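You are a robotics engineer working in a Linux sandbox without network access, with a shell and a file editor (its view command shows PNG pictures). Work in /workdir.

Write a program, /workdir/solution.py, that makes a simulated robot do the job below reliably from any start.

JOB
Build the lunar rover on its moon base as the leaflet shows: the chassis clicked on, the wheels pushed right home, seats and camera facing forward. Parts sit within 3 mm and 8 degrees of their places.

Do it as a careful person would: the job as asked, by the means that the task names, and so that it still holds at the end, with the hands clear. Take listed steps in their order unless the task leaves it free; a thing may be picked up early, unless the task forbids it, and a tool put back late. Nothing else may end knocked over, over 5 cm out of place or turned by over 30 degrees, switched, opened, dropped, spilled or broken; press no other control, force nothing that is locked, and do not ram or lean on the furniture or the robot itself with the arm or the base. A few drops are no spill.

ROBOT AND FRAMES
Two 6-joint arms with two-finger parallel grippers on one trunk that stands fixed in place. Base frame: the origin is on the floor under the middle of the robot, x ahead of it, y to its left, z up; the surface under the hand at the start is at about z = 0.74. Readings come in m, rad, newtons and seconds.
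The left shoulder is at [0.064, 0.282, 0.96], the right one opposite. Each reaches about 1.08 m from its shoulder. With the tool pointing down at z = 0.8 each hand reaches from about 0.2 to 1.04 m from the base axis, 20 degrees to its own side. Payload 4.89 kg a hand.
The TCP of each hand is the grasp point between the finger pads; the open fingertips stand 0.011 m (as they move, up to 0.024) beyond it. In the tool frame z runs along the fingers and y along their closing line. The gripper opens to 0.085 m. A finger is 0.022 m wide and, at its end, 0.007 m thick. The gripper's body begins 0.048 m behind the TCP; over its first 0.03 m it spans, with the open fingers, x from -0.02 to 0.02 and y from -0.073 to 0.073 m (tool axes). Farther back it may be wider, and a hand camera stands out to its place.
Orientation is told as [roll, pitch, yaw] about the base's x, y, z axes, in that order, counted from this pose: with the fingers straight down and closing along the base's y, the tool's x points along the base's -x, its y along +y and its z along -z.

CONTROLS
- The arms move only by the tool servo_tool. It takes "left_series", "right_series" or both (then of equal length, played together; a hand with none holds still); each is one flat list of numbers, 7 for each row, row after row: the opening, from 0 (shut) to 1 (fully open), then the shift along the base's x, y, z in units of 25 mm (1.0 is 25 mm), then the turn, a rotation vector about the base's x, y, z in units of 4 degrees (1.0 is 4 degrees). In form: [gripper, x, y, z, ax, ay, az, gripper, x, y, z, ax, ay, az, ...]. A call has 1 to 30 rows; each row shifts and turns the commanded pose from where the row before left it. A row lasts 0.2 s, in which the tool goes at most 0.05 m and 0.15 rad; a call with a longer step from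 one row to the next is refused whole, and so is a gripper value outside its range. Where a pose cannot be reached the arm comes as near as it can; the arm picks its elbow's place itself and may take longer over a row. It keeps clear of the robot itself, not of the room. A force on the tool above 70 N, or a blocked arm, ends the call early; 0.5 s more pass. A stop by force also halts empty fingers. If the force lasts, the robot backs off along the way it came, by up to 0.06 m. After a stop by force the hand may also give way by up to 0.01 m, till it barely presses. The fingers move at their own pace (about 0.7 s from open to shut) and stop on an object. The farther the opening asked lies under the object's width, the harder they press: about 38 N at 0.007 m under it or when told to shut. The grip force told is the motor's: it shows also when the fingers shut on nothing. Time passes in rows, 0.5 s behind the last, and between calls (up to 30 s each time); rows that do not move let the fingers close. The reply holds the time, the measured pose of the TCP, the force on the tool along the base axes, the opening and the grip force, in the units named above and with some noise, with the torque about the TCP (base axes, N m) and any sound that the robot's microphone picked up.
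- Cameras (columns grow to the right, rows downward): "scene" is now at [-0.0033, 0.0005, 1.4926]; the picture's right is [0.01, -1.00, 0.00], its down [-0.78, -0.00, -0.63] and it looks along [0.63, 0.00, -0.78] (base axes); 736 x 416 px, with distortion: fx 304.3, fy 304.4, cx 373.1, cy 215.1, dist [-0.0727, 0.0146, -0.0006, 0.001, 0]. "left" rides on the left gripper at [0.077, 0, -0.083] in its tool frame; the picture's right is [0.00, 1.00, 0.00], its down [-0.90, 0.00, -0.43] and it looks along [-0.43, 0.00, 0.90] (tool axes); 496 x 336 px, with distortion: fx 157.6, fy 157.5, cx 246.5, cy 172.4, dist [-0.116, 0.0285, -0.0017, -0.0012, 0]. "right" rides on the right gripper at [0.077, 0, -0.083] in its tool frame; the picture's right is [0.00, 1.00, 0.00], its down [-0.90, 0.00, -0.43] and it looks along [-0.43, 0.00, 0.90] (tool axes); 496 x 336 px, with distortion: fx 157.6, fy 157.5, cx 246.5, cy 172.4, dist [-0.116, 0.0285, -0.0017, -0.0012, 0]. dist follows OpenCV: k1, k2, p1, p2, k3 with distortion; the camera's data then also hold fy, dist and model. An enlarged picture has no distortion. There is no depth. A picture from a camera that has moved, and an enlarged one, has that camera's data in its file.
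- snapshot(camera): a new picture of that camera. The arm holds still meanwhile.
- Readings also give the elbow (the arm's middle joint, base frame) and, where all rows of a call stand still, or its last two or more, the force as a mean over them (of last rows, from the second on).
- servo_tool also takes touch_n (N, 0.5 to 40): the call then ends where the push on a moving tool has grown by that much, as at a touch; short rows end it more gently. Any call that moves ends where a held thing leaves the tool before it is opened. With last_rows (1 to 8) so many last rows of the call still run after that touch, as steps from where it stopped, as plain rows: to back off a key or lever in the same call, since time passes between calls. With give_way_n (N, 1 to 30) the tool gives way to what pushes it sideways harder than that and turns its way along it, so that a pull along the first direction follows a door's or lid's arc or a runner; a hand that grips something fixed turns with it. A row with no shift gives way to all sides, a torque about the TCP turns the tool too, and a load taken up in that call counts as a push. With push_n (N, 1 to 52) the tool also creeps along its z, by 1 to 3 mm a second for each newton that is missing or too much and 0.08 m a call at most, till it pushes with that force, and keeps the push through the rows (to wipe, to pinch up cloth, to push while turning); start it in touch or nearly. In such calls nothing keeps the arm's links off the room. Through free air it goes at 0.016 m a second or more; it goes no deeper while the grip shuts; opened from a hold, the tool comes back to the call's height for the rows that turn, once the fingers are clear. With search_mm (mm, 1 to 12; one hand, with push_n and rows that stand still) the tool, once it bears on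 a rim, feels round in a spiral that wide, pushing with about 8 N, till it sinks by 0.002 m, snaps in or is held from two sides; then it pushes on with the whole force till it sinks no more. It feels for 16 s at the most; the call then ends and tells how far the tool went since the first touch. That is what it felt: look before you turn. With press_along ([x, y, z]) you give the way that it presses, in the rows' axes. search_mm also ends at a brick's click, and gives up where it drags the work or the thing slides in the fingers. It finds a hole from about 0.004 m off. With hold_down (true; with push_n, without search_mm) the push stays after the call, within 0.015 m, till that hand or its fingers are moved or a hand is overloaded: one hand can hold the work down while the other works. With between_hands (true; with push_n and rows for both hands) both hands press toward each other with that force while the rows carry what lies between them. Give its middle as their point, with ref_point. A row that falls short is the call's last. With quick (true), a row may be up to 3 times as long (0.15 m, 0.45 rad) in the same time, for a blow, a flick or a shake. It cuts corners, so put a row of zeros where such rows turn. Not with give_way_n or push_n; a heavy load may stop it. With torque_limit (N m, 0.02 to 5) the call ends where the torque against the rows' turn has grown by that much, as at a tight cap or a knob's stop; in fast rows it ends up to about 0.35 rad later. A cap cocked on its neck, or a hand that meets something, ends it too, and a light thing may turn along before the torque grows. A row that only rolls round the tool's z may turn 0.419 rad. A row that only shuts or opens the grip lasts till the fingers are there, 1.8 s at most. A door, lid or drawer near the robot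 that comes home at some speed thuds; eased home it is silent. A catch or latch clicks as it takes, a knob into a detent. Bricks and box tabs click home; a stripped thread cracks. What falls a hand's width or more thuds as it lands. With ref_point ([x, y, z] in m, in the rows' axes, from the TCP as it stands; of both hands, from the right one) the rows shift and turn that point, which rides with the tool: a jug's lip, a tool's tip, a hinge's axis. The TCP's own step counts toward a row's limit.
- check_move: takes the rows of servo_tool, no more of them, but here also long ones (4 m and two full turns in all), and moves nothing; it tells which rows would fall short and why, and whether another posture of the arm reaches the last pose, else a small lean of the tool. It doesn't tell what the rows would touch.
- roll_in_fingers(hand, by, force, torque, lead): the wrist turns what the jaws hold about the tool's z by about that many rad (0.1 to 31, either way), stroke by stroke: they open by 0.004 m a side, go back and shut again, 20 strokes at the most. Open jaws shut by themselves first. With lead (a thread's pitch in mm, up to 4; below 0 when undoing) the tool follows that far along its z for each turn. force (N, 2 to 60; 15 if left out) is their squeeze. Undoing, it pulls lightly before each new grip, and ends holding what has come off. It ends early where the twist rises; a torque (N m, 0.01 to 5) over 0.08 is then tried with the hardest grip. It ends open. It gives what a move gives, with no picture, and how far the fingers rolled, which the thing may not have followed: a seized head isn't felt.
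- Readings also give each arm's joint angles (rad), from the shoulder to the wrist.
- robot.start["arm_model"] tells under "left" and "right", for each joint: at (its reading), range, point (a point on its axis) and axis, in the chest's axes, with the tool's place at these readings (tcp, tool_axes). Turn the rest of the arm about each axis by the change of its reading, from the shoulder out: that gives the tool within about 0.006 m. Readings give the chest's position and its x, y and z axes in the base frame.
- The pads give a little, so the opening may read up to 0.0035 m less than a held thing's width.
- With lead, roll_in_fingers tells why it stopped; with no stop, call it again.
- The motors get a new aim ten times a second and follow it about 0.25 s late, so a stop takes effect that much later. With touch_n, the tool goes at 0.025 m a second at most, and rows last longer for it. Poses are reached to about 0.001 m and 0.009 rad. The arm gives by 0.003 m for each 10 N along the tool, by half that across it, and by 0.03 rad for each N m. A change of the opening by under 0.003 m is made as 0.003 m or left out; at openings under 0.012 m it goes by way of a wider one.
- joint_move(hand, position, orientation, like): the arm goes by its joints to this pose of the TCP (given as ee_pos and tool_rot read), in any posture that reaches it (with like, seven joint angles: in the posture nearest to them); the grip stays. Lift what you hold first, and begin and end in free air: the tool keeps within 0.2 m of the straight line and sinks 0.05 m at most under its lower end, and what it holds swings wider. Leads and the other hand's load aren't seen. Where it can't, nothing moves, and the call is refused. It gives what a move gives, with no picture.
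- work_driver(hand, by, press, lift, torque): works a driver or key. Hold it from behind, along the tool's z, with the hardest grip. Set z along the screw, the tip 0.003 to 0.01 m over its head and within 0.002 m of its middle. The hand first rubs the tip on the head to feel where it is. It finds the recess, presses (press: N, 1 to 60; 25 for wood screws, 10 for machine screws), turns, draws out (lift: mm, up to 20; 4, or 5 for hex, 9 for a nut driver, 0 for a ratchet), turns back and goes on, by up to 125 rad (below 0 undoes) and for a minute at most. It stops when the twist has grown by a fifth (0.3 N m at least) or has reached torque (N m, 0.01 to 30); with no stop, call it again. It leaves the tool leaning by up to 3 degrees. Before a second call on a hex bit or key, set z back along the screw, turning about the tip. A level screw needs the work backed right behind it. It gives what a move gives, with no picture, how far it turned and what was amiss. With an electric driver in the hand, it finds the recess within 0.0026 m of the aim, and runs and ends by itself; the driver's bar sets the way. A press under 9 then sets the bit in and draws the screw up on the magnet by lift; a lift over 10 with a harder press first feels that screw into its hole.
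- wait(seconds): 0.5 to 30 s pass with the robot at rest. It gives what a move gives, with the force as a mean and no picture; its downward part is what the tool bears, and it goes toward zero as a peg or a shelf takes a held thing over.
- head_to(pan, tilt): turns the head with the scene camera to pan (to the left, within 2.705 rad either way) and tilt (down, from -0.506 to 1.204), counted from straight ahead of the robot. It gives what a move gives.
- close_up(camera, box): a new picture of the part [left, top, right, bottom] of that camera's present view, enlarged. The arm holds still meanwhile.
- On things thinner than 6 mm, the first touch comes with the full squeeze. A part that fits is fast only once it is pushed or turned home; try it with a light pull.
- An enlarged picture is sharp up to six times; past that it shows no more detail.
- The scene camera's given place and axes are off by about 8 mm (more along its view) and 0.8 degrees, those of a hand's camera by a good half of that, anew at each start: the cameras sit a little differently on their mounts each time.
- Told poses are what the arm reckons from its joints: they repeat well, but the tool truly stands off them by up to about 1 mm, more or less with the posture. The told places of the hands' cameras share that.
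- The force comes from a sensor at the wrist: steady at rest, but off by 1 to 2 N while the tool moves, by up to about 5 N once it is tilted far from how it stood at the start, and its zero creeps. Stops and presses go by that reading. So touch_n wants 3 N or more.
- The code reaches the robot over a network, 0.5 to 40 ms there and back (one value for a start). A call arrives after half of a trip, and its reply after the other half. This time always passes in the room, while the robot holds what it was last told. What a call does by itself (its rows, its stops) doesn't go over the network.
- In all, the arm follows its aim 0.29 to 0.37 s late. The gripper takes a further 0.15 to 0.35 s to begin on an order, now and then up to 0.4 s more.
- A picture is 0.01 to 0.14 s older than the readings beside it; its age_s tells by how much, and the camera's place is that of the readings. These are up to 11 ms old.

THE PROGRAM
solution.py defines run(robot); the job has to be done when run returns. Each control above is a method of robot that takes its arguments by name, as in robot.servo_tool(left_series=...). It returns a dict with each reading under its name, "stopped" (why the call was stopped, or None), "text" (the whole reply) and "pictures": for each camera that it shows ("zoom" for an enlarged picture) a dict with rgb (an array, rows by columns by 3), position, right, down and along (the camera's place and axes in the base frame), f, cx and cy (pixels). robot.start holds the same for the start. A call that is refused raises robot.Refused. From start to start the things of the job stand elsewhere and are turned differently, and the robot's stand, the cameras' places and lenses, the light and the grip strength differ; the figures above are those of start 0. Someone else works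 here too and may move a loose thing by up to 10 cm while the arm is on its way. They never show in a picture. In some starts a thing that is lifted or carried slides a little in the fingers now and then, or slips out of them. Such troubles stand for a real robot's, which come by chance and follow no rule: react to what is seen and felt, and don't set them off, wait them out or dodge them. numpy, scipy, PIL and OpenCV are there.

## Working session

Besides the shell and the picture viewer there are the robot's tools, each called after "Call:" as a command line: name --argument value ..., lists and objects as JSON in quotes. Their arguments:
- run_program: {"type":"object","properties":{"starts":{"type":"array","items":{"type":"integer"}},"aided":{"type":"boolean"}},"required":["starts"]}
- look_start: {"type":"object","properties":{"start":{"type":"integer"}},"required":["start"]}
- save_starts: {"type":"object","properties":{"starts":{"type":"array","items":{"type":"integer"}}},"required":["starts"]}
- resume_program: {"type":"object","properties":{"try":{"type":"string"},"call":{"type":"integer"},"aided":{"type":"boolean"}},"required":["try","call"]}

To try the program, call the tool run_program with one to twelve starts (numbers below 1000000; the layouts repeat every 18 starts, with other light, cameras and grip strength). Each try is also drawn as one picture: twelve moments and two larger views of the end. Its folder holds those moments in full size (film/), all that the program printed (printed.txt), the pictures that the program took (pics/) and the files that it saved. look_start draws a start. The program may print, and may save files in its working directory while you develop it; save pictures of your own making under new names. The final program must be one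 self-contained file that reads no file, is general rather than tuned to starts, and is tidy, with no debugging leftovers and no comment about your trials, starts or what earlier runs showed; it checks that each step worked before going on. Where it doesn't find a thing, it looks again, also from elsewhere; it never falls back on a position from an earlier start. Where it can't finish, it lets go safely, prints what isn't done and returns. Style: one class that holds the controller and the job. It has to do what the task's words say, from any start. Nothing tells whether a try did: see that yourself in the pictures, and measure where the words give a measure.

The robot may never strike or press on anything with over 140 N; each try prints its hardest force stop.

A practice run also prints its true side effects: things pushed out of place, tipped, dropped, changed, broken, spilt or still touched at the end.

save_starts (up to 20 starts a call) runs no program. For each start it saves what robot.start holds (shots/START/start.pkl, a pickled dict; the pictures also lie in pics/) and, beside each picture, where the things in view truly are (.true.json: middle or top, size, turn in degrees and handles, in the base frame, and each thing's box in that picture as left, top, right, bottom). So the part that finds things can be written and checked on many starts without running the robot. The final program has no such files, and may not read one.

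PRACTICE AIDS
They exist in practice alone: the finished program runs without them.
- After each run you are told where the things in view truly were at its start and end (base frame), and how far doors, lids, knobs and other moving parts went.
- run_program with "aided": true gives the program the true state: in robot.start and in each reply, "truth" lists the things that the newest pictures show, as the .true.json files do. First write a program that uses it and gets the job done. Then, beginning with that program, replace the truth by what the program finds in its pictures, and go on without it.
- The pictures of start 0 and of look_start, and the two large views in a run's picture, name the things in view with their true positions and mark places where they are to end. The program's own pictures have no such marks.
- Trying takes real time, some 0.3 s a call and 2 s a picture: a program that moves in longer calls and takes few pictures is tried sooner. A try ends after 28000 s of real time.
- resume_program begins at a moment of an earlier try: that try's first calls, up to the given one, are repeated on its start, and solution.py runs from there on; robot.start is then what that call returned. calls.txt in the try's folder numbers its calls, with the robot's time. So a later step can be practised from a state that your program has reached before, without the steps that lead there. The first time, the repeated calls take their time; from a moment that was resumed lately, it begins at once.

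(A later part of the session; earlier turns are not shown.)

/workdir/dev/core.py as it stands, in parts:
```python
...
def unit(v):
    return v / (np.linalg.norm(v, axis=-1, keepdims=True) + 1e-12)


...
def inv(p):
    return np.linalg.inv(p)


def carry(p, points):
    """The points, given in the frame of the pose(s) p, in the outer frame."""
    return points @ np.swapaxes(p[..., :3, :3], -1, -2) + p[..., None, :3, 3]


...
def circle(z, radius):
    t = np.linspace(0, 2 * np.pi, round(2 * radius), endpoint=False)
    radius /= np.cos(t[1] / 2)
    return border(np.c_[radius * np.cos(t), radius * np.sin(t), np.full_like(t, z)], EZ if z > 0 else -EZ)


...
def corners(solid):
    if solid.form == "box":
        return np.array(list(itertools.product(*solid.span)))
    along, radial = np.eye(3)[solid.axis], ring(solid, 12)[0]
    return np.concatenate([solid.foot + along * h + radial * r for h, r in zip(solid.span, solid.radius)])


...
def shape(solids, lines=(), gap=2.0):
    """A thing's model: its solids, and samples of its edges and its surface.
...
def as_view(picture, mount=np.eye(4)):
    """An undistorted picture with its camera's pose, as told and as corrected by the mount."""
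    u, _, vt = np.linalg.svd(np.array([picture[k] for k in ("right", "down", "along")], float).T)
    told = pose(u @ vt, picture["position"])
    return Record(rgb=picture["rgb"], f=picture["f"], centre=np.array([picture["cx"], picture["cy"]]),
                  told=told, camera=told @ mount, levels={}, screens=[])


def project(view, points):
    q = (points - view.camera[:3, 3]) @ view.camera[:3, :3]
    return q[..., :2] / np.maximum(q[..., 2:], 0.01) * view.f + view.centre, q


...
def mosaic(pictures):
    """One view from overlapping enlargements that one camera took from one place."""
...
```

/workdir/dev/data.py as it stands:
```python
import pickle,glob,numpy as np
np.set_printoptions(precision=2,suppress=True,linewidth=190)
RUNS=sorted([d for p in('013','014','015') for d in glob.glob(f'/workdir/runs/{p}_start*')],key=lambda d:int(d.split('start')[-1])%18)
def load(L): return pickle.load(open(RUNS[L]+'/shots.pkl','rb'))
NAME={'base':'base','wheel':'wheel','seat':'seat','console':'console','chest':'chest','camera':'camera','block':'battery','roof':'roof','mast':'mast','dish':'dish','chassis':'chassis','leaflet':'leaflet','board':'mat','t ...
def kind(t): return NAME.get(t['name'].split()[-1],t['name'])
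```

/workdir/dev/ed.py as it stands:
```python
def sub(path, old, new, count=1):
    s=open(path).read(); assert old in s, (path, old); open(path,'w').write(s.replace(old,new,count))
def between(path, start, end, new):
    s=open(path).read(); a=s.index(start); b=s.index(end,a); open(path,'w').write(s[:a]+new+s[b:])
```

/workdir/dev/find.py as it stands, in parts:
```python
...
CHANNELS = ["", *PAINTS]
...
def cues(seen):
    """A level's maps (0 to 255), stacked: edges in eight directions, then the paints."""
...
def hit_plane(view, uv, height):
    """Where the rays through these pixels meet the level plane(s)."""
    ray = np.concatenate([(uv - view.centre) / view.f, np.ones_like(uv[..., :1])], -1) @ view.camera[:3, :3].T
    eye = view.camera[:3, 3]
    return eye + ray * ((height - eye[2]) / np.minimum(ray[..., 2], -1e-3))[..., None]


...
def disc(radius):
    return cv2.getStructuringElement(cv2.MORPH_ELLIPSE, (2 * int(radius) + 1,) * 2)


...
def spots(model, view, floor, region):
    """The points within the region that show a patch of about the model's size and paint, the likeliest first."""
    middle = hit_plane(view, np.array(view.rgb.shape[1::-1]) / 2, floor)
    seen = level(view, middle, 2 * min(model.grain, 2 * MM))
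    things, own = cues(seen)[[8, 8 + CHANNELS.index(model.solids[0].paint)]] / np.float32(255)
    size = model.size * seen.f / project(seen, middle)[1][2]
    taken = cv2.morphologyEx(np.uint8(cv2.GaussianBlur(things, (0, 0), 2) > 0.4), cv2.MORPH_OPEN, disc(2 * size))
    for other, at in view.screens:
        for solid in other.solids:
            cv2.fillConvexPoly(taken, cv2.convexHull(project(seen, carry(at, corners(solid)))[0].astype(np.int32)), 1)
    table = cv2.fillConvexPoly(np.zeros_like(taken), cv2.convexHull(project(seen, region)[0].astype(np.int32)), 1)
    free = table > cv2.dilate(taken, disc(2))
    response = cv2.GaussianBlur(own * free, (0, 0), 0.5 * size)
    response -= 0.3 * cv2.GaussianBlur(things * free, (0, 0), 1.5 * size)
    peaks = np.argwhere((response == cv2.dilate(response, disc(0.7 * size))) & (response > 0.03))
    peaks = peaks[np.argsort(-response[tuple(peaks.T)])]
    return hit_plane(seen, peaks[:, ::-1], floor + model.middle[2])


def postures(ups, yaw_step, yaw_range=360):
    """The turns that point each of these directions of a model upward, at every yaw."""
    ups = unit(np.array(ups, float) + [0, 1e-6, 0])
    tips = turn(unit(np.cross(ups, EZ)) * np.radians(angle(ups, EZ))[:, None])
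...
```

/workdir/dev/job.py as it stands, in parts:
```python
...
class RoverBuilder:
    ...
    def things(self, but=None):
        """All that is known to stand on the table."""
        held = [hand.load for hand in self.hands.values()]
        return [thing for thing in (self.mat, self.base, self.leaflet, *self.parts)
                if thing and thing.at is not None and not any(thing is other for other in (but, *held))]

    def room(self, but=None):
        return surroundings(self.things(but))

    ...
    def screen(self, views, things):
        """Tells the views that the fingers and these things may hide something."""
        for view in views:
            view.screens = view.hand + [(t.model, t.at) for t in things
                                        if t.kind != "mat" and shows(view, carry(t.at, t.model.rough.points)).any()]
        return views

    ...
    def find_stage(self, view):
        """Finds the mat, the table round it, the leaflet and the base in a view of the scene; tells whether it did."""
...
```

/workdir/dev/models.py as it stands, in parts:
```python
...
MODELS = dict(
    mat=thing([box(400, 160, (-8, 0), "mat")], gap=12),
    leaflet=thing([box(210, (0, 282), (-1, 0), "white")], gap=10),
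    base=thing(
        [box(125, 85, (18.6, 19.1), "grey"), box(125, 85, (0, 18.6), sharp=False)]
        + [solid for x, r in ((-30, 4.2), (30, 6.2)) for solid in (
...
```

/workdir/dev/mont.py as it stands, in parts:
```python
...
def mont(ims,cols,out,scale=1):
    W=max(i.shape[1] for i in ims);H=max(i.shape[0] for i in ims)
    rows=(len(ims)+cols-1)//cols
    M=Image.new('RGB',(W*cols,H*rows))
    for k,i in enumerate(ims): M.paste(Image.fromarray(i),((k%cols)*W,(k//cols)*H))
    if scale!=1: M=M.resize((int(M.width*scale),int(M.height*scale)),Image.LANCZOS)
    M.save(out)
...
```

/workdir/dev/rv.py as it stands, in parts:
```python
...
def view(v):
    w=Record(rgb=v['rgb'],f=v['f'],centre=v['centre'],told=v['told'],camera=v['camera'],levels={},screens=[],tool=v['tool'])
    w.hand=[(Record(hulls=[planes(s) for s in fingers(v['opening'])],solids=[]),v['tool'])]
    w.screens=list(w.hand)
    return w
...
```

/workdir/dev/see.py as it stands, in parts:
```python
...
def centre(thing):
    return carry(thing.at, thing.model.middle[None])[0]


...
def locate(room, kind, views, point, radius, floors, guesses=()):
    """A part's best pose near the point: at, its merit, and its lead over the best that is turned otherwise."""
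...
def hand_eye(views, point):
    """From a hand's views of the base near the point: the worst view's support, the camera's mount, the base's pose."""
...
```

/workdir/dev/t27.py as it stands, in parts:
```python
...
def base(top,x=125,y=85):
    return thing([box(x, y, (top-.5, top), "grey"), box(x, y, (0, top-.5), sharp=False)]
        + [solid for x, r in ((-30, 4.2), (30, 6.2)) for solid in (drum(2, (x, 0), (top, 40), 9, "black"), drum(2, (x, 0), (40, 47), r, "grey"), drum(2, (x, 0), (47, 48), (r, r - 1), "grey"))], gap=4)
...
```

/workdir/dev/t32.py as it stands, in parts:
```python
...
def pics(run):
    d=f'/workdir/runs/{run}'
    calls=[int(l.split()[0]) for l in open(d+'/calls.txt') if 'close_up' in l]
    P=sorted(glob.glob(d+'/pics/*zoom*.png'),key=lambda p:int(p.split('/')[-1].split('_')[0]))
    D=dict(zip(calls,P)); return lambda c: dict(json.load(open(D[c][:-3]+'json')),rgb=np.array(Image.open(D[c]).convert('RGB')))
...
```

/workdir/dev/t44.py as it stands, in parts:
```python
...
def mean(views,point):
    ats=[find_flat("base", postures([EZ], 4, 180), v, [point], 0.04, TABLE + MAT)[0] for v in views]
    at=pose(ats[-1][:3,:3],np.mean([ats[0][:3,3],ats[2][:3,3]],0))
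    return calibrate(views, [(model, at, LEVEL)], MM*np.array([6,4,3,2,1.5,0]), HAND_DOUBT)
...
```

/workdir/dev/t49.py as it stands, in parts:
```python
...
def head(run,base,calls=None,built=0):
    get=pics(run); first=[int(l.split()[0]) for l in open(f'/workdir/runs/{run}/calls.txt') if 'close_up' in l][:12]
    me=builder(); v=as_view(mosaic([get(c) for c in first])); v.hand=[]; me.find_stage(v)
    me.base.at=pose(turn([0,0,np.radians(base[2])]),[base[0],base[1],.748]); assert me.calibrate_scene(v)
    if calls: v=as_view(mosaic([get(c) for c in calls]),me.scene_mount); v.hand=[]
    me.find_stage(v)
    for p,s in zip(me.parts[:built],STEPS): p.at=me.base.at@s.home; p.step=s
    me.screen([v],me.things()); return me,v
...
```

View /tmp/o.png

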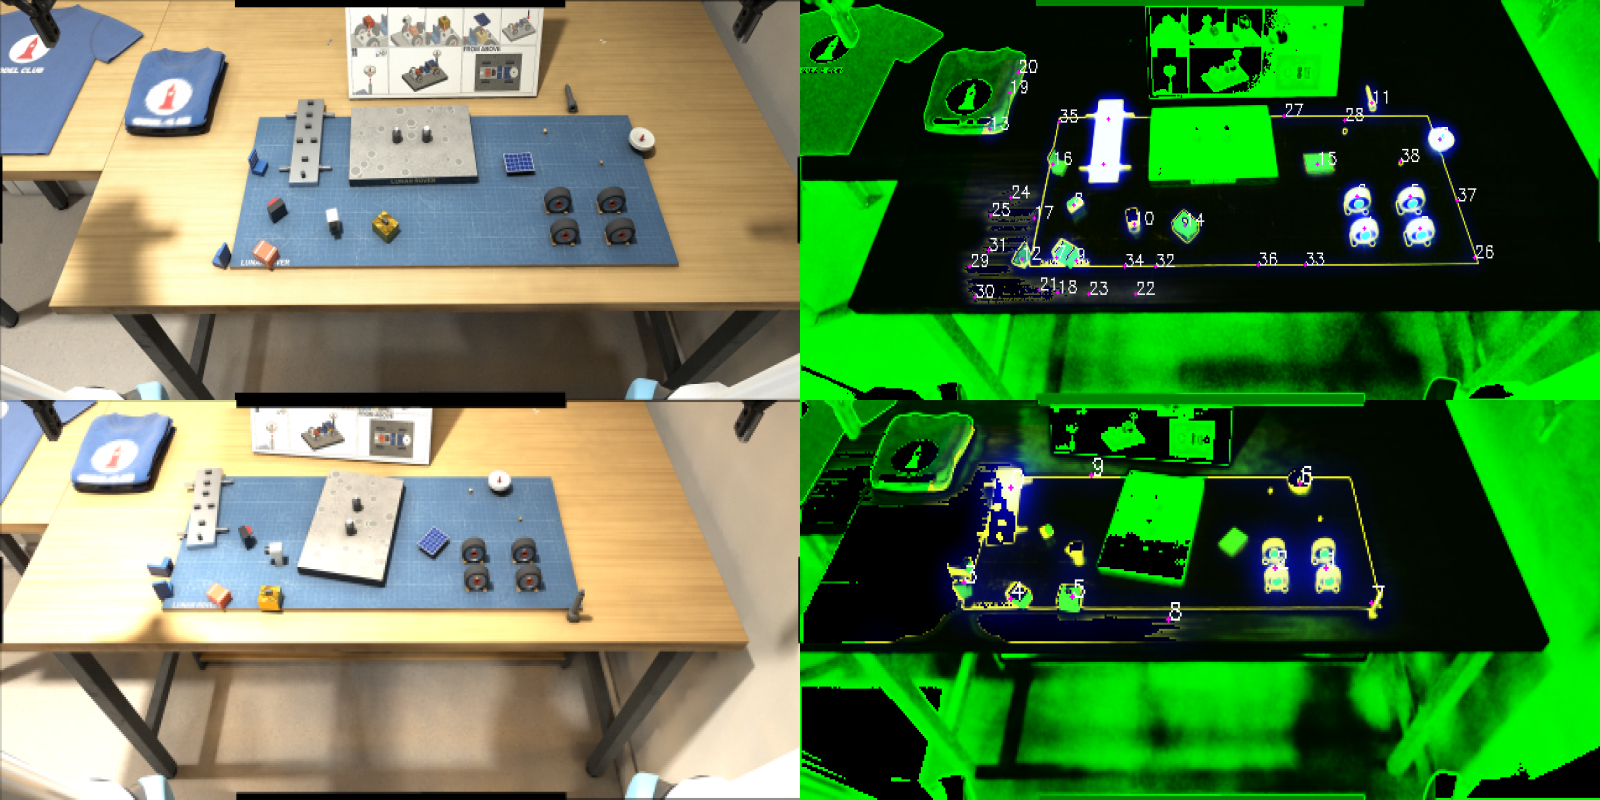

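```bash
cd /workdir/dev; export PYTHONPATH=.:$PYTHONPATH
python - <<'E'
from ed import *
between('find.py','    things, own = cues(seen)[[8, 8 + CHANNELS.index(model.solids[0].paint)]]','    peaks = np.argwhere(','''    size = model.size * seen.f / project(seen, middle)[1][2]
    known, table = np.zeros((2, *seen.image.shape[:2]), np.uint8)
    cv2.fillConvexPoly(table, cv2.convexHull(project(seen, region)[0].astype(np.int32)), 1)
    for other, at in view.screens:
        for solid in other.solids:
            cv2.fillConvexPoly(known, cv2.convexHull(project(seen, carry(at, corners(solid)))[0].astype(np.int32)), 1)

    def likelihood(things, own):
        wide = cv2.morphologyEx(np.uint8(cv2.GaussianBlur(things, (0, 0), 2) > 0.4), cv2.MORPH_OPEN, disc(2 * size))
        free = table > cv2.dilate(wide | known, disc(2))
        near, around = (cv2.GaussianBlur(m * free, (0, 0), k * size) for m, k in ((own, 0.5), (things, 1.5)))
        return near - 0.3 * around

    maps = cues(seen)[[8, 8 + CHANNELS.index(model.solids[0].paint)]] / np.float32(255)
    glare = seen.image.mean(2) > 238  # It may be a pale thing, or bare table.
    response = np.maximum(likelihood(*maps), likelihood(*maps * ~glare))
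''')
E
sed -n '/^def spots/,/^def postures/p' find.py; python t49.py; cat ../runs/037_start3017/printed.txt | head -20; sed -n '290,420p' ../runs/037_start3017/calls.txt | awk '{print $2,$3}' | uniq -c | awk '{printf "%s×%s ",$1,$2}' | head -c 600; tail -3 ../runs/037_start3017/calls.txt | cut -c1-200; cat t48.py
```

```text
def spots(model, view, floor, region):
    """The points within the region that show a patch of about the model's size and paint, the likeliest first."""
    middle = hit_plane(view, np.array(view.rgb.shape[1::-1]) / 2, floor)
    seen = level(view, middle, 2 * min(model.grain, 2 * MM))
    size = model.size * seen.f / project(seen, middle)[1][2]
    known, table = np.zeros((2, *seen.image.shape[:2]), np.uint8)
    cv2.fillConvexPoly(table, cv2.convexHull(project(seen, region)[0].astype(np.int32)), 1)
    for other, at in view.screens:
        for solid in other.solids:
            cv2.fillConvexPoly(known, cv2.convexHull(project(seen, carry(at, corners(solid)))[0].astype(np.int32)), 1)

    def likelihood(things, own):
        wide = cv2.morphologyEx(np.uint8(cv2.GaussianBlur(things, (0, 0), 2) > 0.4), cv2.MORPH_OPEN, disc(2 * size))
        free = table > cv2.dilate(wide | known, disc(2))
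        near, around = (cv2.GaussianBlur(m * free, (0, 0), k * size) for m, k in ((own, 0.5), (things, 1.5)))
        return near - 0.3 * around

    maps = cues(seen)[[8, 8 + CHANNELS.index(model.solids[0].paint)]] / np.float32(255)
    glare = seen.image.mean(2) > 238  # It may be a pale thing, or bare table.
    response = np.maximum(likelihood(*maps), likelihood(*maps * ~glare))
    peaks = np.argwhere((response == cv2.dilate(response, disc(0.7 * size))) & (response > 0.03))
    peaks = peaks[np.argsort(-response[tuple(peaks.T)])]
    return hit_plane(seen, peaks[:, ::-1], floor + model.middle[2])


def postures(ups, yaw_step, yaw_range=360):
34 3 0.016025556919421015
0.6335719478099947 [0.584 0.384 0.749] 89.29847319050747 [0.844]
(100, 165) [94. 88. 85.] [ 0.066 -0.035]
(120, 145) [92. 71. 47.] [ 0.259 -0.413]
(128, 150) [93. 69. 42.] [ 0.298 -0.496]
(30, 30) [257. 257. 214.] [ 0.    -0.183]
(160, 100) [258. 258. 234.] [ 0.    -0.098]
Setback: the console can't be found
Setback: the console can't be gripped where it lies
Setback: the console can't be gripped where it lies
Setback: the console can't be gripped where it lies
Setback: the console can't be gripped where it lies
Setback: the console can't be gripped where it lies
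Setback: the console can't be gripped where it lies
Setback: the console can't be gripped where it lies
Not done: console, chest, camera, battery, roof, mast, dish
1×557.6 2×558.7 1×558.8 1×565.6 1×566.8 2×567.8 2×567.9 2×568.0 2×568.1 2×568.2 2×568.3 1×568.4 1×578.0 2×578.1 2×578.2 2×578.3 2×578.4 2×578.5 2×578.6 2×588.5 1×588.6 2×588.7 2×588.8 2×588.9 2×589.0 2×589.1 1×603.9 2×605.0 2×609.4 1×617.5 1×621.4 1×621.5 1×625.8 1×627.0 1×628.1 1×628.2 1×633.1 3×634.2 1×634.3 2×634.4 2×634.5 2×634.6 2×634.7 1×634.8 1×649.4 1×649.5 1×658.4 1×659.5 1×659.6 1×669.2 2×672.8 2×677.5 2×683.2 1×689.8 1×689.9 1×700.3 1×701.5 1×705.6 1×705.7 1×712.6 1×713.8 2×714.9 2×722.8 2×727.2 1×733.6 1×734.7 2×735885 1747.9 s servo_tool
886 1747.9 s close_up
887 1756.2 s servo_tool
"""close-ups of a final run that show a point: args run x y z from to"""
from t36 import *
import sys
run=sys.argv[1]; p=np.array([float(x) for x in sys.argv[2:5]]); get=pics(run); ims=[]
calls=[int(l.split()[0]) for l in open(f'/workdir/runs/{run}/calls.txt') if 'close_up' in l]
for c in calls:
    if not int(sys.argv[5])<=c<=int(sys.argv[6]): continue
    v=as_view(get(c))
    if shows(v,p) and len(ims)<20:
        u=project(v,p)[0].astype(int); k=int(.05*v.f/project(v,p)[1][2]); im=np.pad(v.rgb,((k,k),(k,k),(0,0)))[u[1]:u[1]+2*k,u[0]:u[0]+2*k]
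        im=cv2.resize(im,(300,300),interpolation=cv2.INTER_CUBIC); cv2.putText(im,str(c),(5,20),0,.7,(255,255,0),2); ims.append(im)
mont(ims,5,'/tmp/o.png')
```

```bash
cd /workdir/dev; export PYTHONPATH=.:$PYTHONPATH
cat > t55.py <<'E'
"""hand close-ups of a run: args run from to [stride]"""
from t36 import *
import sys
run=sys.argv[1]; get=pics(run); ims=[]
calls=[int(l.split()[0]) for l in open(f'/workdir/runs/{run}/calls.txt') if 'close_up' in l and int(sys.argv[2])<=int(l.split()[0])<=int(sys.argv[3])]
for c in calls:
    v=as_view(get(c))
    if v.camera[2,3]<1.35:
        im=cv2.resize(v.rgb,(240,160),interpolation=cv2.INTER_AREA); p=hit_plane(v,np.array(v.rgb.shape[1::-1])/2,.755); cv2.putText(im,f'{c} {p[0]:.2f} {p[1]:.2f}',(3,15),0,.5,(255,0,255),2); ims.append(im)
print(len(ims)); mont(ims[::int((sys.argv+[1])[4])][:42],7,'/tmp/o.png')
E
python t55.py 037_start3017 309 890 2; tail -4 ../runs/037_start3017/calls.txt
```

```text
76
884 1746.8 s servo_tool
885 1747.9 s servo_tool
886 1747.9 s close_up
887 1756.2 s servo_tool
```

View /tmp/o.png

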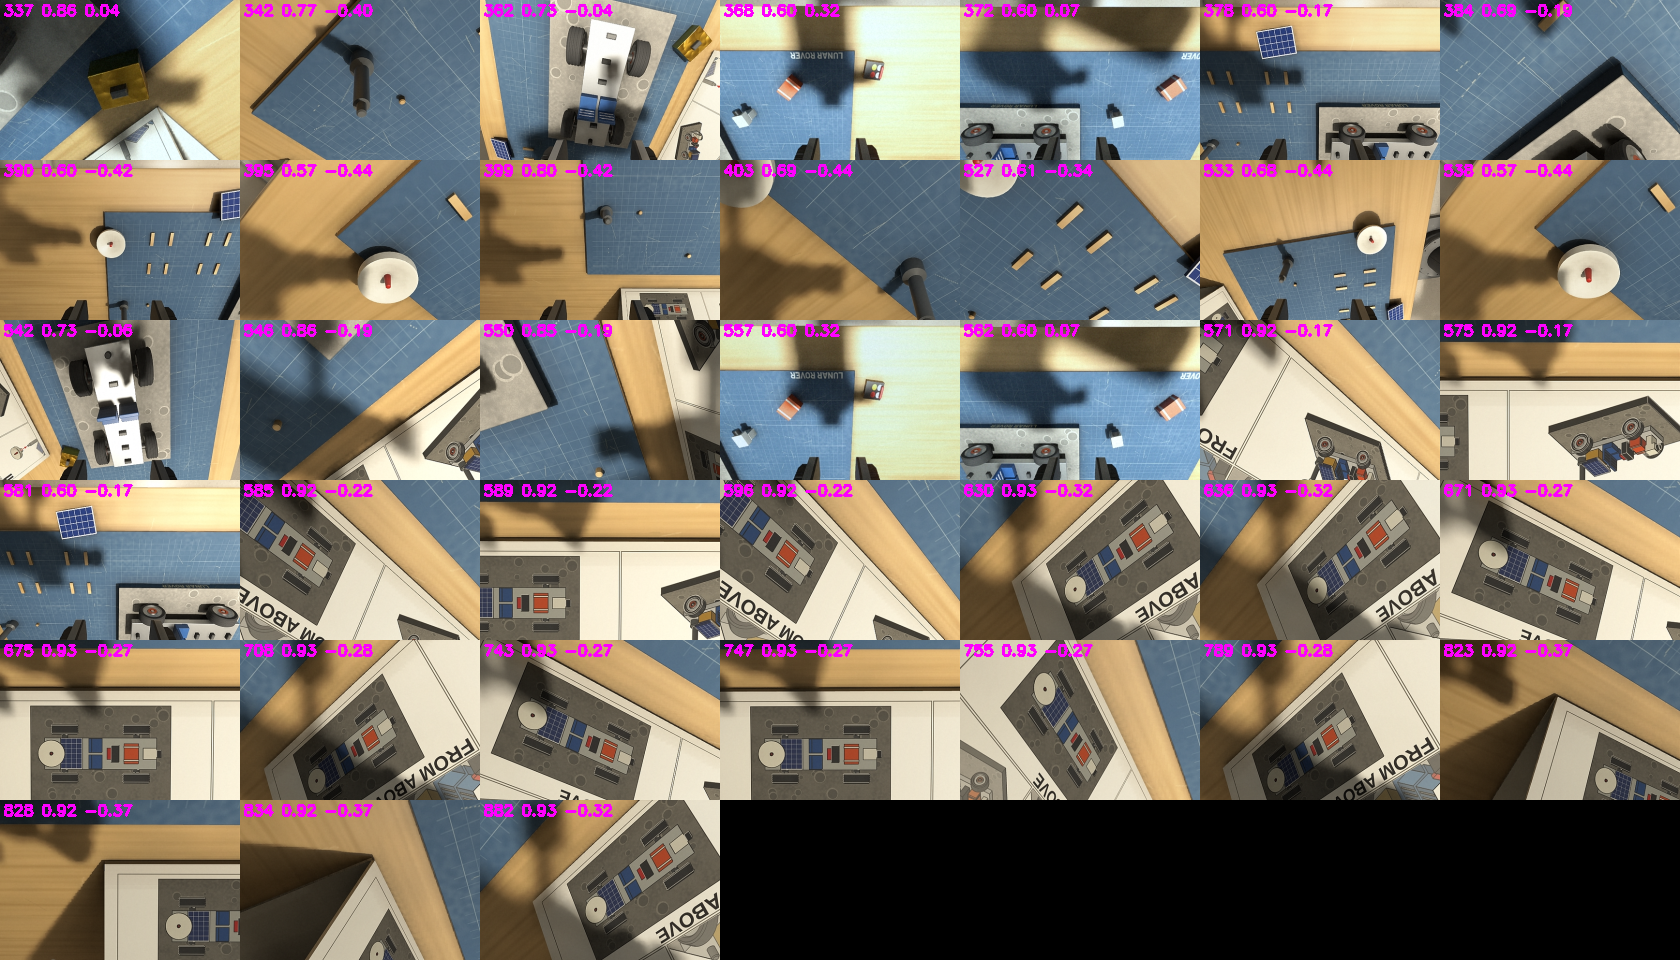

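```bash
cd /workdir/dev; export PYTHONPATH=.:$PYTHONPATH; cat ../runs/037_start3006/printed.txt | head; awk '$4=="head_to"{printf "%s(%s) ",$1,$2}' ../runs/037_start3006/calls.txt; echo; python t55.py 037_start3006 400 600 1; sed -n '/^def surroundings/,/^def ground/p' plan.py
```

```text
Setback: the roof slipped out of the fingers
The rover is built.
3(7.5) 426(806.2) 457(950.2) 485(1073.4) 504(1128.6) 
37
def surroundings(things):
    """What a moving hand has to keep clear of; the mat comes first."""
    points = np.concatenate([carry(t.at, t.model.points) for t in things if t.kind != "mat"])
    return Record(slabs=[t for t in things if t.kind in ("mat", "base")], points=points, tree=KDTree(points))


def free_spot(room, model, at):
    """A roomy point of the mat for a part, not far from where it is."""
    mat = room.slabs[0]
    grid = carry(mat.at, flat_grid(0.36, 0.12, 0.02))
    body = (model.rough.points - model.middle) @ at[:2, :3].T
    space = KDTree(np.r_[room.points, mat.woodwork][:, :2]).query(grid[:, None, :2] + body)[0].min(1)
    return grid[np.argmax(np.minimum(space, 0.05) - 0.05 * np.linalg.norm(grid - at[:3, 3], axis=1))]


def resting(model, turns, spot):
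    """The poses, turned in these ways, in which a thing stands on a point."""
    return pose(turns, spot - turns @ model.middle * [1, 1, 0] - np.outer((model.points @ turns[:, 2].T).min(0), EZ))


def layings(room, part):
    """The ways to put a part down in the open: upright, or so nearly that it rights itself, or else on a new side."""
    spot, present = free_spot(room, part.model, part.at), part.at[2, :3]
    sides = [EX + EZ, EX + EZ / 4] if part.kind == "dish" else [EY, -EY, -EX, EX]
    lean, body = unit(present * [1, 1, 0]), part.model.points.mean(0) - part.model.points
    tipping = np.max(body[body[:, 2] > body[:, 2].max() - MM] @ lean) / body[:, 2].max()
    ups = [EZ + min(0.4, 0.6 * tipping) * lean, *(side for side in sides if angle(side, present) > 40)]
    for up in [EZ] + ups * int(angle(present, EZ) > 35):
        turns = postures([up], 15)
        turns = turns[np.abs(turns[:, 0, 2]) < 0.3]
        if ways := transfers(room, part, resting(part.model, turns, spot), 0.01 * EZ):
            return ways
    return []


def nudges(room, part):
    """The ways to slide a part toward the open, the best first: with shut fingertips behind it or on its top.

    Only on the smooth base does a part follow the fingertips on its top.
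    """
    points, found = carry(part.at, part.model.points), []
    middle, low = points.mean(0), points[:, 2].min()
    top = points[points[:, 2] > points[:, 2].max() - MM].mean(0)
    hindrances = KDTree(room.points[room.points[:, 2] > low + 3 * MM, :2])
    for heading, on_top in itertools.product(postures([EZ], 15), {False, bool(over(room.slabs[-1], middle))}):
        way = heading[:, 0]
        spaces = [np.minimum(hindrances.query((points + far * way)[:, :2])[0], 0.03) for far in (0, 0.01, 0.02, 0.04)]
        if np.min(spaces) < min(spaces[0].min(), 0.01) - 1.5 * MM:
            continue
        behind = np.r_[(middle + (((points - middle) @ way).min() - 0.014) * way)[:2], low + 7 * MM]
        turns = heading @ postures([EZ, *(EZ + 0.4 * AROUND), *(EZ + 0.8 * AROUND)], 90) @ DOWN
        tools = pose(turns, top if on_top else behind) @ shift(0, 0, -fingertip(0))
        gap = np.min([clearance(room, gripper(0), shift(far * way) @ tools) for far in (0, 0.025, 0.045)], 0)
        costs = np.array([strain(room, side, tools) for side in SIDES]) + crowding(gap) - 400 * np.mean(spaces)
        costs += 2 if on_top else crowding(gaps(gripper(0), tools, points))
        costs += 20 * np.linalg.norm(middle + 0.04 * way - room.slabs[0].at[:3, 3])
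        hand, best = np.unravel_index(costs.argmin(), costs.shape)
        if np.isfinite(costs.min()):
            found.append(Record(cost=costs.min(), side=SIDES[hand], tool=tools[best], slide=0.045 * way, on_top=on_top))
    return sorted(found, key=lambda way: way.cost)


def passage(room, side, solids, start, goal):
    """The lowest way through free air from one pose of the tool to another."""
    best = None
    for rise, nearer in [(rise, 0) for rise in (0, 0.02, 0.045, 0.075, 0.11)] + [(0.05, 0.12), (0.15, 0.12), (0.25, 0)]:
        height = max(start[2, 3], goal[2, 3]) + rise
        first, last = (shift(0, 0, min(height - end[2, 3], 0.1 + rise)) @ end for end in (start, goal))
        across = route(side, [first, last])
        middle = shift(-nearer, 0, 0) @ across[len(across) // 2]
        tools = np.r_[[first], route(side, [first, middle, last], stride=0.015)]
        arm = wrist(side, tools[:, :3, 3], tools[:, :3, 2])
        gap = min(clearance(room, solids, tools).min(), room.tree.query(arm.joints)[0].min() - 0.065,
                  0.81 - arm.stretch.max())
        if best is None or gap > best[0] + MM:
            best = gap, [first, middle, last, goal]
        if gap > 0.014:
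            break
    return best[1]


def viewpoint(room, hand, point, bearing, dip, distance):
    """A pose of the tool from which its camera sees the point about along this bearing and dip (degrees)."""
    options = np.array(list(itertools.product(range(-60, 61, 15), (0, 10, 20, 30), (0, 0.03, 0.06, 0.1))))
    yaw, pitch = np.radians(bearing + options[:, 0]), np.radians(np.minimum(dip + options[:, 1], 88))
    sight = np.c_[np.cos(yaw) * np.cos(pitch), np.sin(yaw) * np.cos(pitch), -np.sin(pitch)]
    rots = turn(np.outer(yaw, EZ)) @ turn(np.outer(pitch - np.radians(76.5), EY)) @ DOWN
    tools = pose(rots, point - sight * (distance + options[:, 2:]) - rots @ hand.eye[:3, 3])
    cost = np.abs(options) @ [1 / 15, 1 / 10, 1 / 0.03] + 0.2 * strain(room, hand.side, tools)
    cost[clearance(room, gripper(hand.opening), tools) < 0.02] = np.inf
    return tools[cost.argmin()] if np.isfinite(cost.min()) else None
```

View /tmp/o.png

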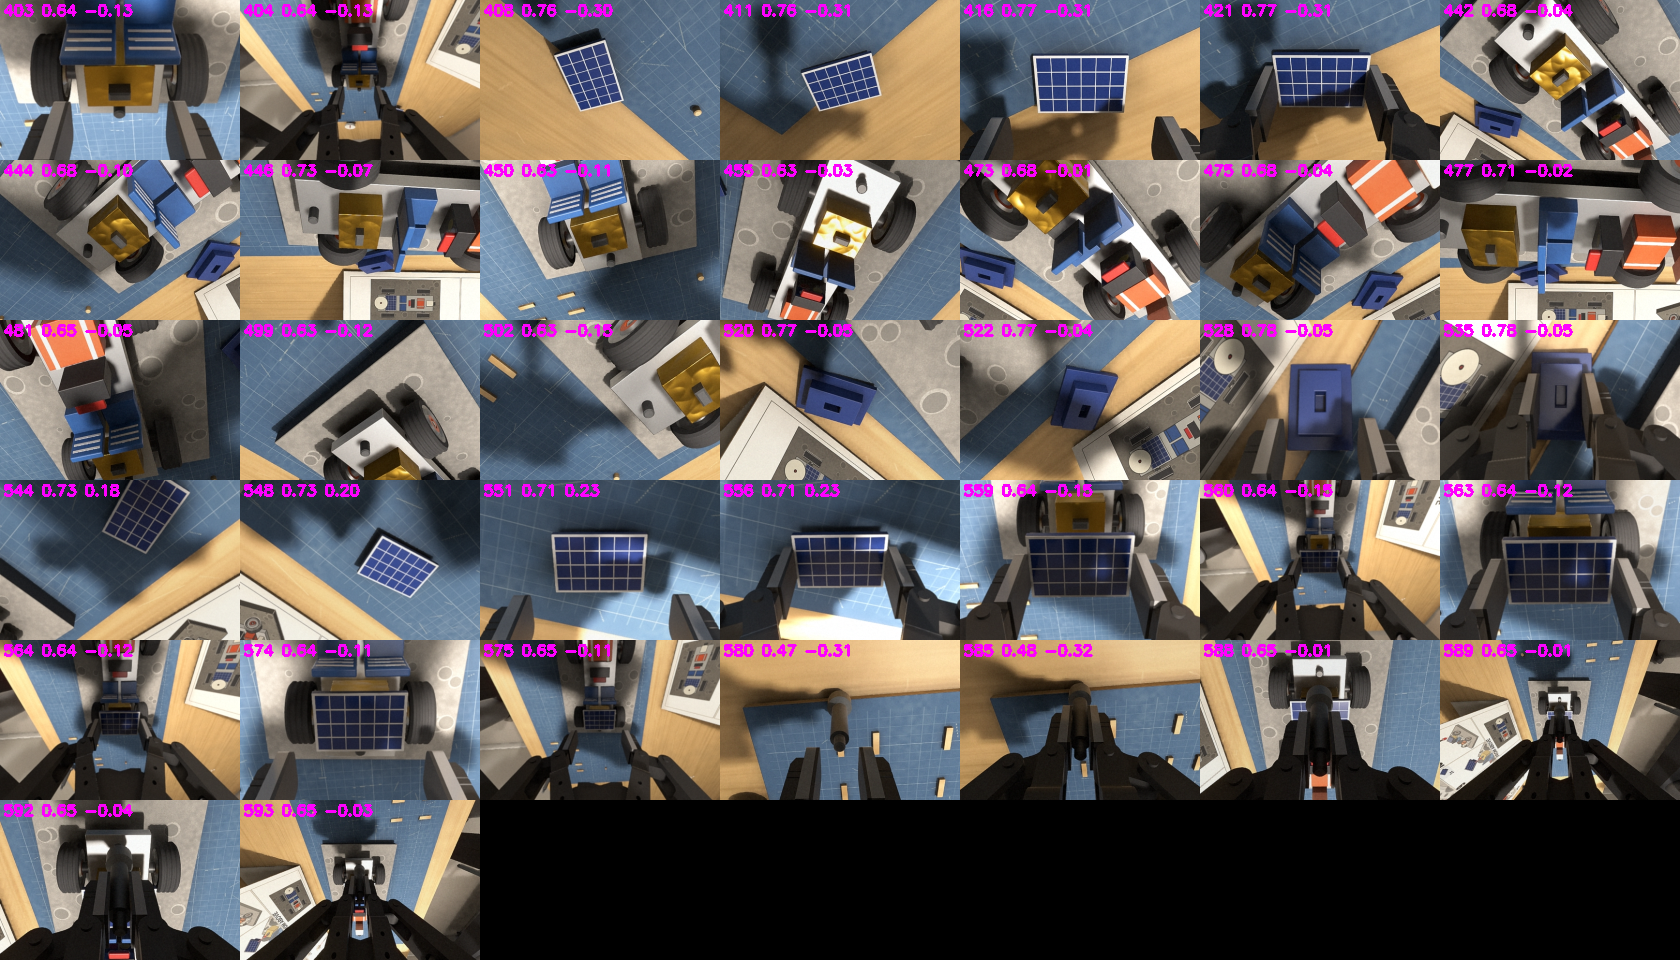

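```bash
cd /workdir/dev; export PYTHONPATH=.:$PYTHONPATH; awk '$4=="head_to"{printf "%s ",$1}' ../runs/037_start3017/calls.txt; echo
cat > t56.py <<'E'
from t49 import *
import job
from data import kind
print([t for t in pickle.load(open('/tmp/mosaic11.pkl','rb'))[1] if kind(t)=='leaflet'])
ff=job.find_flat
def f(k,*a):
    r=ff(k,*a)
    if k=='leaflet': print('  leaflet',carry(r[0],MODELS[k].middle[None])[0],round(r[1],2),r[0][:3,3],r[0][:3,0])
    return r
job.find_flat=f
run='037_start3017'; me,v=head(run,(.732,-.05,-90),range(297,309),7); get=pics(run)
H=[int(l.split()[0]) for l in open(f'/workdir/runs/{run}/calls.txt') if 'head_to' in l]
ims=[]
for h in H[1:16]:
    v=as_view(mosaic([get(c) for c in range(h+1,h+13)]),me.scene_mount); v.hand=[]; print(h,end=''); ok=me.find_stage(v); print('   ',ok,me.mat.at[:3,3],me.base.at[:3,3])
    im=v.rgb.copy()
    for p in project(v,carry(me.leaflet.at,MODELS['leaflet'].point))[0].astype(int): cv2.circle(im,tuple(map(int,p)),5,(255,0,255),-1)
    ims.append(cv2.resize(im,(600,260),interpolation=cv2.INTER_AREA))
mont(ims[:12],3,'/tmp/o.png')
E
python t56.py
```

```text
3 296 309 322 348 405 418 431 444 457 470 483 496 509 600 613 642 655 677 690 714 727 758 771 795 808 836 849 862 
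[]
  leaflet [ 0.967 -0.168  0.873] 0.76 [ 0.918 -0.168  0.74 ] [ 0.004 -1.     0.   ]
  leaflet [ 0.963 -0.168  0.873] 0.76 [ 0.914 -0.168  0.74 ] [ 0.003 -1.     0.   ]
296  leaflet [ 0.963 -0.168  0.873] 0.76 [ 0.914 -0.168  0.74 ] [ 0.003 -1.     0.   ]
    True [ 0.711 -0.05   0.748] [ 0.732 -0.05   0.748]
309  leaflet [ 0.963 -0.168  0.873] 0.76 [ 0.914 -0.168  0.74 ] [ 0.003 -1.     0.   ]
    True [ 0.711 -0.05   0.748] [ 0.732 -0.05   0.748]
322  leaflet [ 0.963 -0.168  0.873] 0.76 [ 0.914 -0.168  0.74 ] [ 0.003 -1.     0.   ]
    True [ 0.71  -0.05   0.748] [ 0.732 -0.05   0.748]
348  leaflet [ 0.963 -0.168  0.873] 0.76 [ 0.914 -0.168  0.74 ] [ 0.003 -1.     0.   ]
    True [ 0.71  -0.05   0.748] [ 0.732 -0.05   0.748]
405  leaflet [ 0.7   -0.902  0.873] 0.3 [ 0.659 -0.928  0.74 ] [ 0.528 -0.849  0.   ]
    True [ 0.462 -0.905  0.748] [ 0.732 -0.05   0.748]
418  leaflet [0.331 0.543 0.873] 0.26 [0.294 0.575 0.74 ] [-0.65 -0.76  0.  ]
    True [0.124 0.722 0.748] [ 0.732 -0.05   0.748]
431  leaflet [ 0.839 -0.846  0.873] 0.34 [ 0.798 -0.819  0.74 ] [-0.55  -0.835  0.   ]
    True [ 0.479 -0.88   0.748] [ 0.732 -0.05   0.748]
444  leaflet [0.547 0.401 0.873] 0.47 [0.508 0.373 0.74 ] [ 0.577 -0.816  0.   ]
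    True [0.484 0.828 0.748] [ 0.732 -0.05   0.748]
457  leaflet [ 0.963 -0.168  0.873] 0.76 [ 0.914 -0.168  0.74 ] [ 0.004 -1.     0.   ]
    True [ 0.711 -0.05   0.748] [ 0.732 -0.05   0.748]
470  leaflet [ 0.963 -0.168  0.873] 0.76 [ 0.914 -0.168  0.74 ] [ 0.004 -1.     0.   ]
    True [ 0.711 -0.05   0.748] [ 0.732 -0.05   0.748]
483  leaflet [ 0.963 -0.168  0.873] 0.76 [ 0.914 -0.168  0.74 ] [ 0.004 -1.     0.   ]
    True [ 0.711 -0.05   0.748] [ 0.732 -0.05   0.748]
496  leaflet [ 0.963 -0.168  0.873] 0.76 [ 0.914 -0.168  0.74 ] [ 0.004 -1.     0.   ]
    True [ 0.711 -0.05   0.748] [ 0.732 -0.05   0.748]
509  leaflet [ 0.963 -0.168  0.873] 0.76 [ 0.914 -0.168  0.74 ] [ 0.004 -1.     0.   ]
    True [ 0.711 -0.05   0.748] [ 0.732 -0.05   0.748]
600  leaflet [ 0.963 -0.168  0.873] 0.76 [ 0.914 -0.168  0.74 ] [ 0.004 -1.     0.   ]
    True [ 0.711 -0.05   0.748] [ 0.732 -0.05   0.748]
613  leaflet [ 0.963 -0.168  0.873] 0.76 [ 0.914 -0.168  0.74 ] [ 0.004 -1.     0.   ]
    True [ 0.711 -0.05   0.748] [ 0.732 -0.05   0.748]
```

View /tmp/o.png

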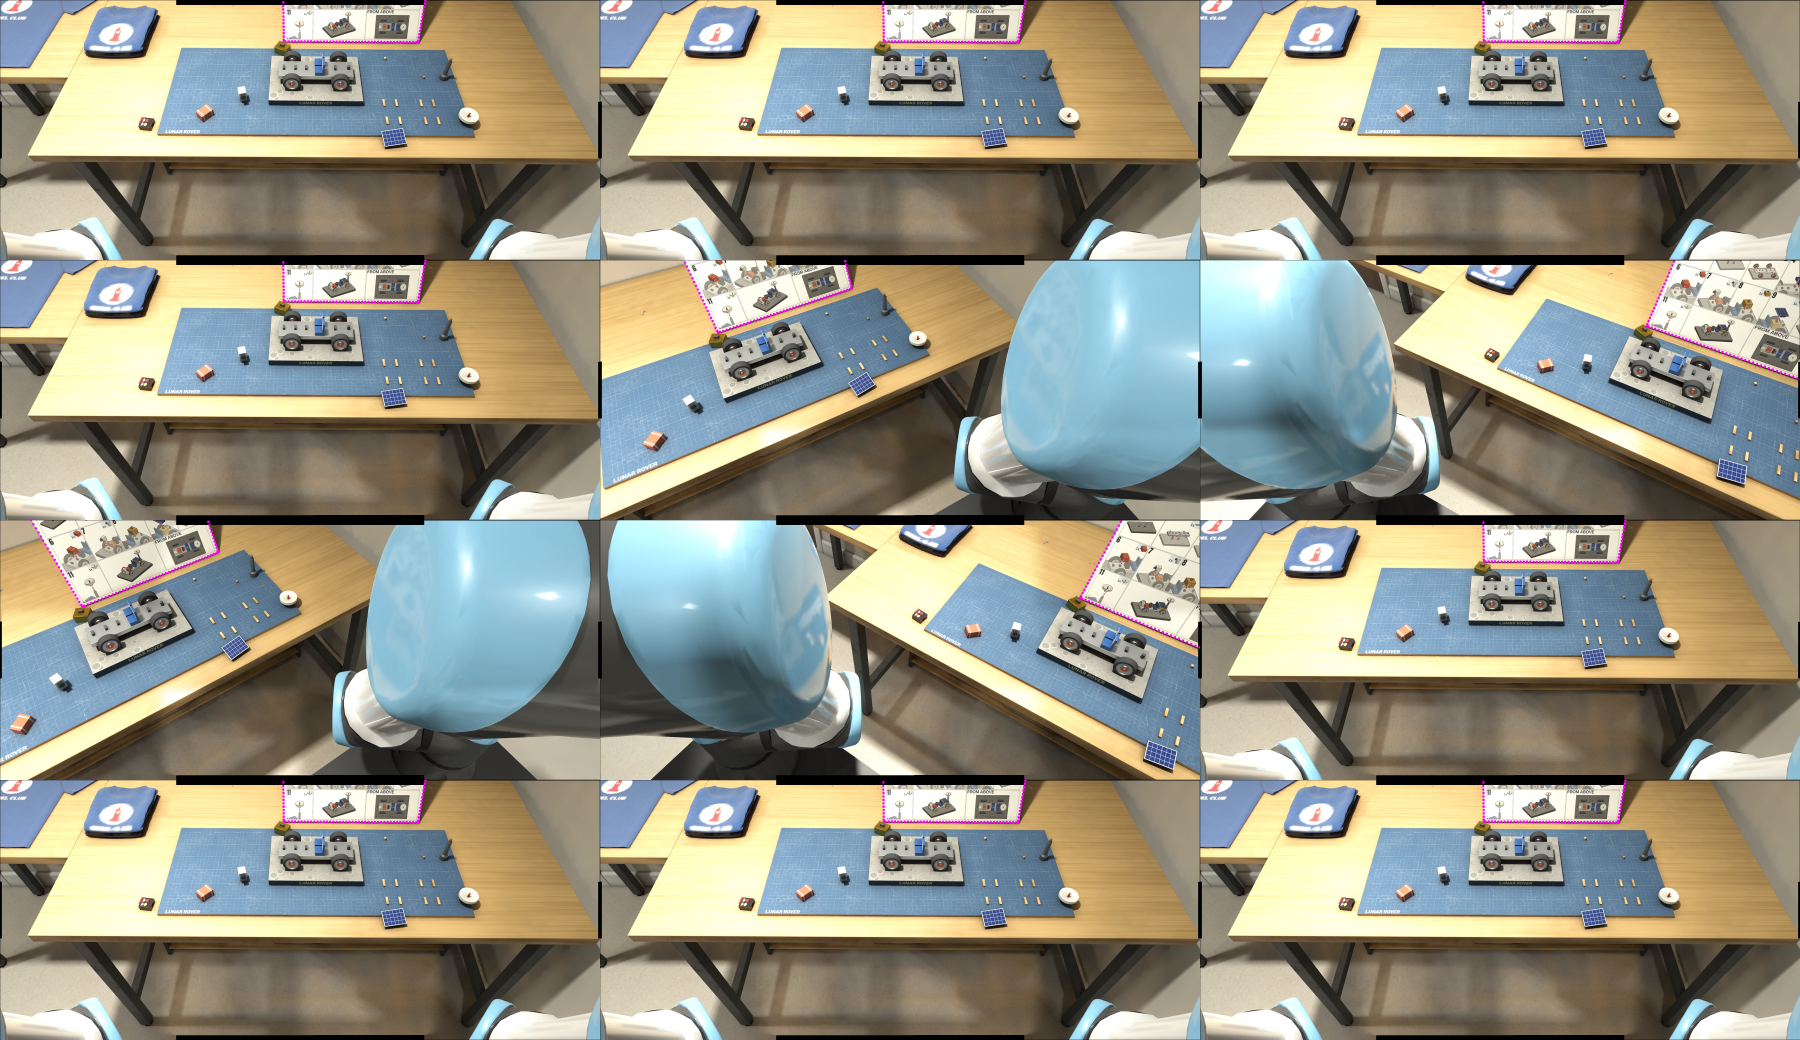

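```bash
cd /workdir/dev; export PYTHONPATH=.:$PYTHONPATH
cat > t57.py <<'E'
from t49 import *
run='037_start3017'; me,v=head(run,(.732,-.05,-90),range(297,309),7); get=pics(run)
C=[int(l.split()[0]) for l in open(f'/workdir/runs/{run}/calls.txt') if 'close_up' in l]; print(C[12:24])
def V(c,m=np.eye(4)):
    v=as_view(get(c),m); v.hand=[]; return v
s,mount,at=hand_eye(me.screen([V(c) for c in C[17:21]],[]),centre(me.base)); print(s,at[:3,3])
groups=[]; prev=0
for c in C:
    if c>565 and V(c).camera[2,3]<1.35:
        v=V(c,mount); p=hit_plane(v,np.array(v.rgb.shape[1::-1])/2,.755)
        if p[0]>.89:
            if c-prev>4 or len(groups[-1])>4: groups.append([])
            groups[-1].append(c); prev=c
for g in groups:
    vs=[V(c,mount) for c in g]
    if len(vs)<2: continue
    A=0;b=0
    for v in vs:
        d=unit(hit_plane(v,np.array(v.rgb.shape[1::-1])/2,.755)-v.camera[:3,3]); P=np.eye(3)-np.outer(d,d); A=A+P; b=b+P@v.camera[:3,3]
    p=np.linalg.solve(A,b); me.screen(vs,me.things()); f=locate(me.room(),'console',vs,p,.02,[.738])
    print(g,p,carry(inv(me.leaflet.at),p[None])[0],'->',round(f.merit,2),carry(inv(me.leaflet.at),centre(f)[None])[0])
E
python t57.py
```

```text
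[17, 20, 23, 25, 26, 29, 32, 34, 36, 37, 40, 42]
0.8315227764845368 [ 0.732 -0.05   0.748]
[571, 573, 575, 578] [ 0.921 -0.169  0.752] [ 0.001  0.014 -0.003] -> 0.52 [ 0.025  0.014 -0.006]
[585, 587, 589, 591] [ 0.923 -0.223  0.75 ] [ 0.055  0.012 -0.005] -> 0.57 [ 0.084  0.013 -0.009]
[628, 630, 634, 636, 640] [ 0.929 -0.319  0.755] [ 0.15   0.018 -0.009] -> 0.68 [ 0.156  0.02  -0.01 ]
[671, 673, 675] [ 0.93  -0.275  0.754] [ 0.107  0.018 -0.01 ] -> 0.71 [ 0.084  0.02  -0.011]
[706, 708, 712] [ 0.929 -0.275  0.754] [ 0.107  0.018 -0.009] -> 0.72 [ 0.084  0.02  -0.01 ]
[743, 745, 747, 751, 755] [ 0.929 -0.275  0.755] [ 0.106  0.018 -0.009] -> 0.66 [ 0.084  0.02  -0.011]
[787, 789, 791] [ 0.93  -0.275  0.754] [ 0.107  0.018 -0.01 ] -> 0.67 [ 0.084  0.02  -0.011]
[823, 826, 828, 830, 834] [ 0.925 -0.367  0.746] [ 0.199  0.009 -0.008] -> 0.54 [ 0.186  0.015 -0.005]
[878, 882, 886] [ 0.929 -0.319  0.755] [ 0.15   0.019 -0.009] -> 0.71 [ 0.156  0.02  -0.01 ]
```

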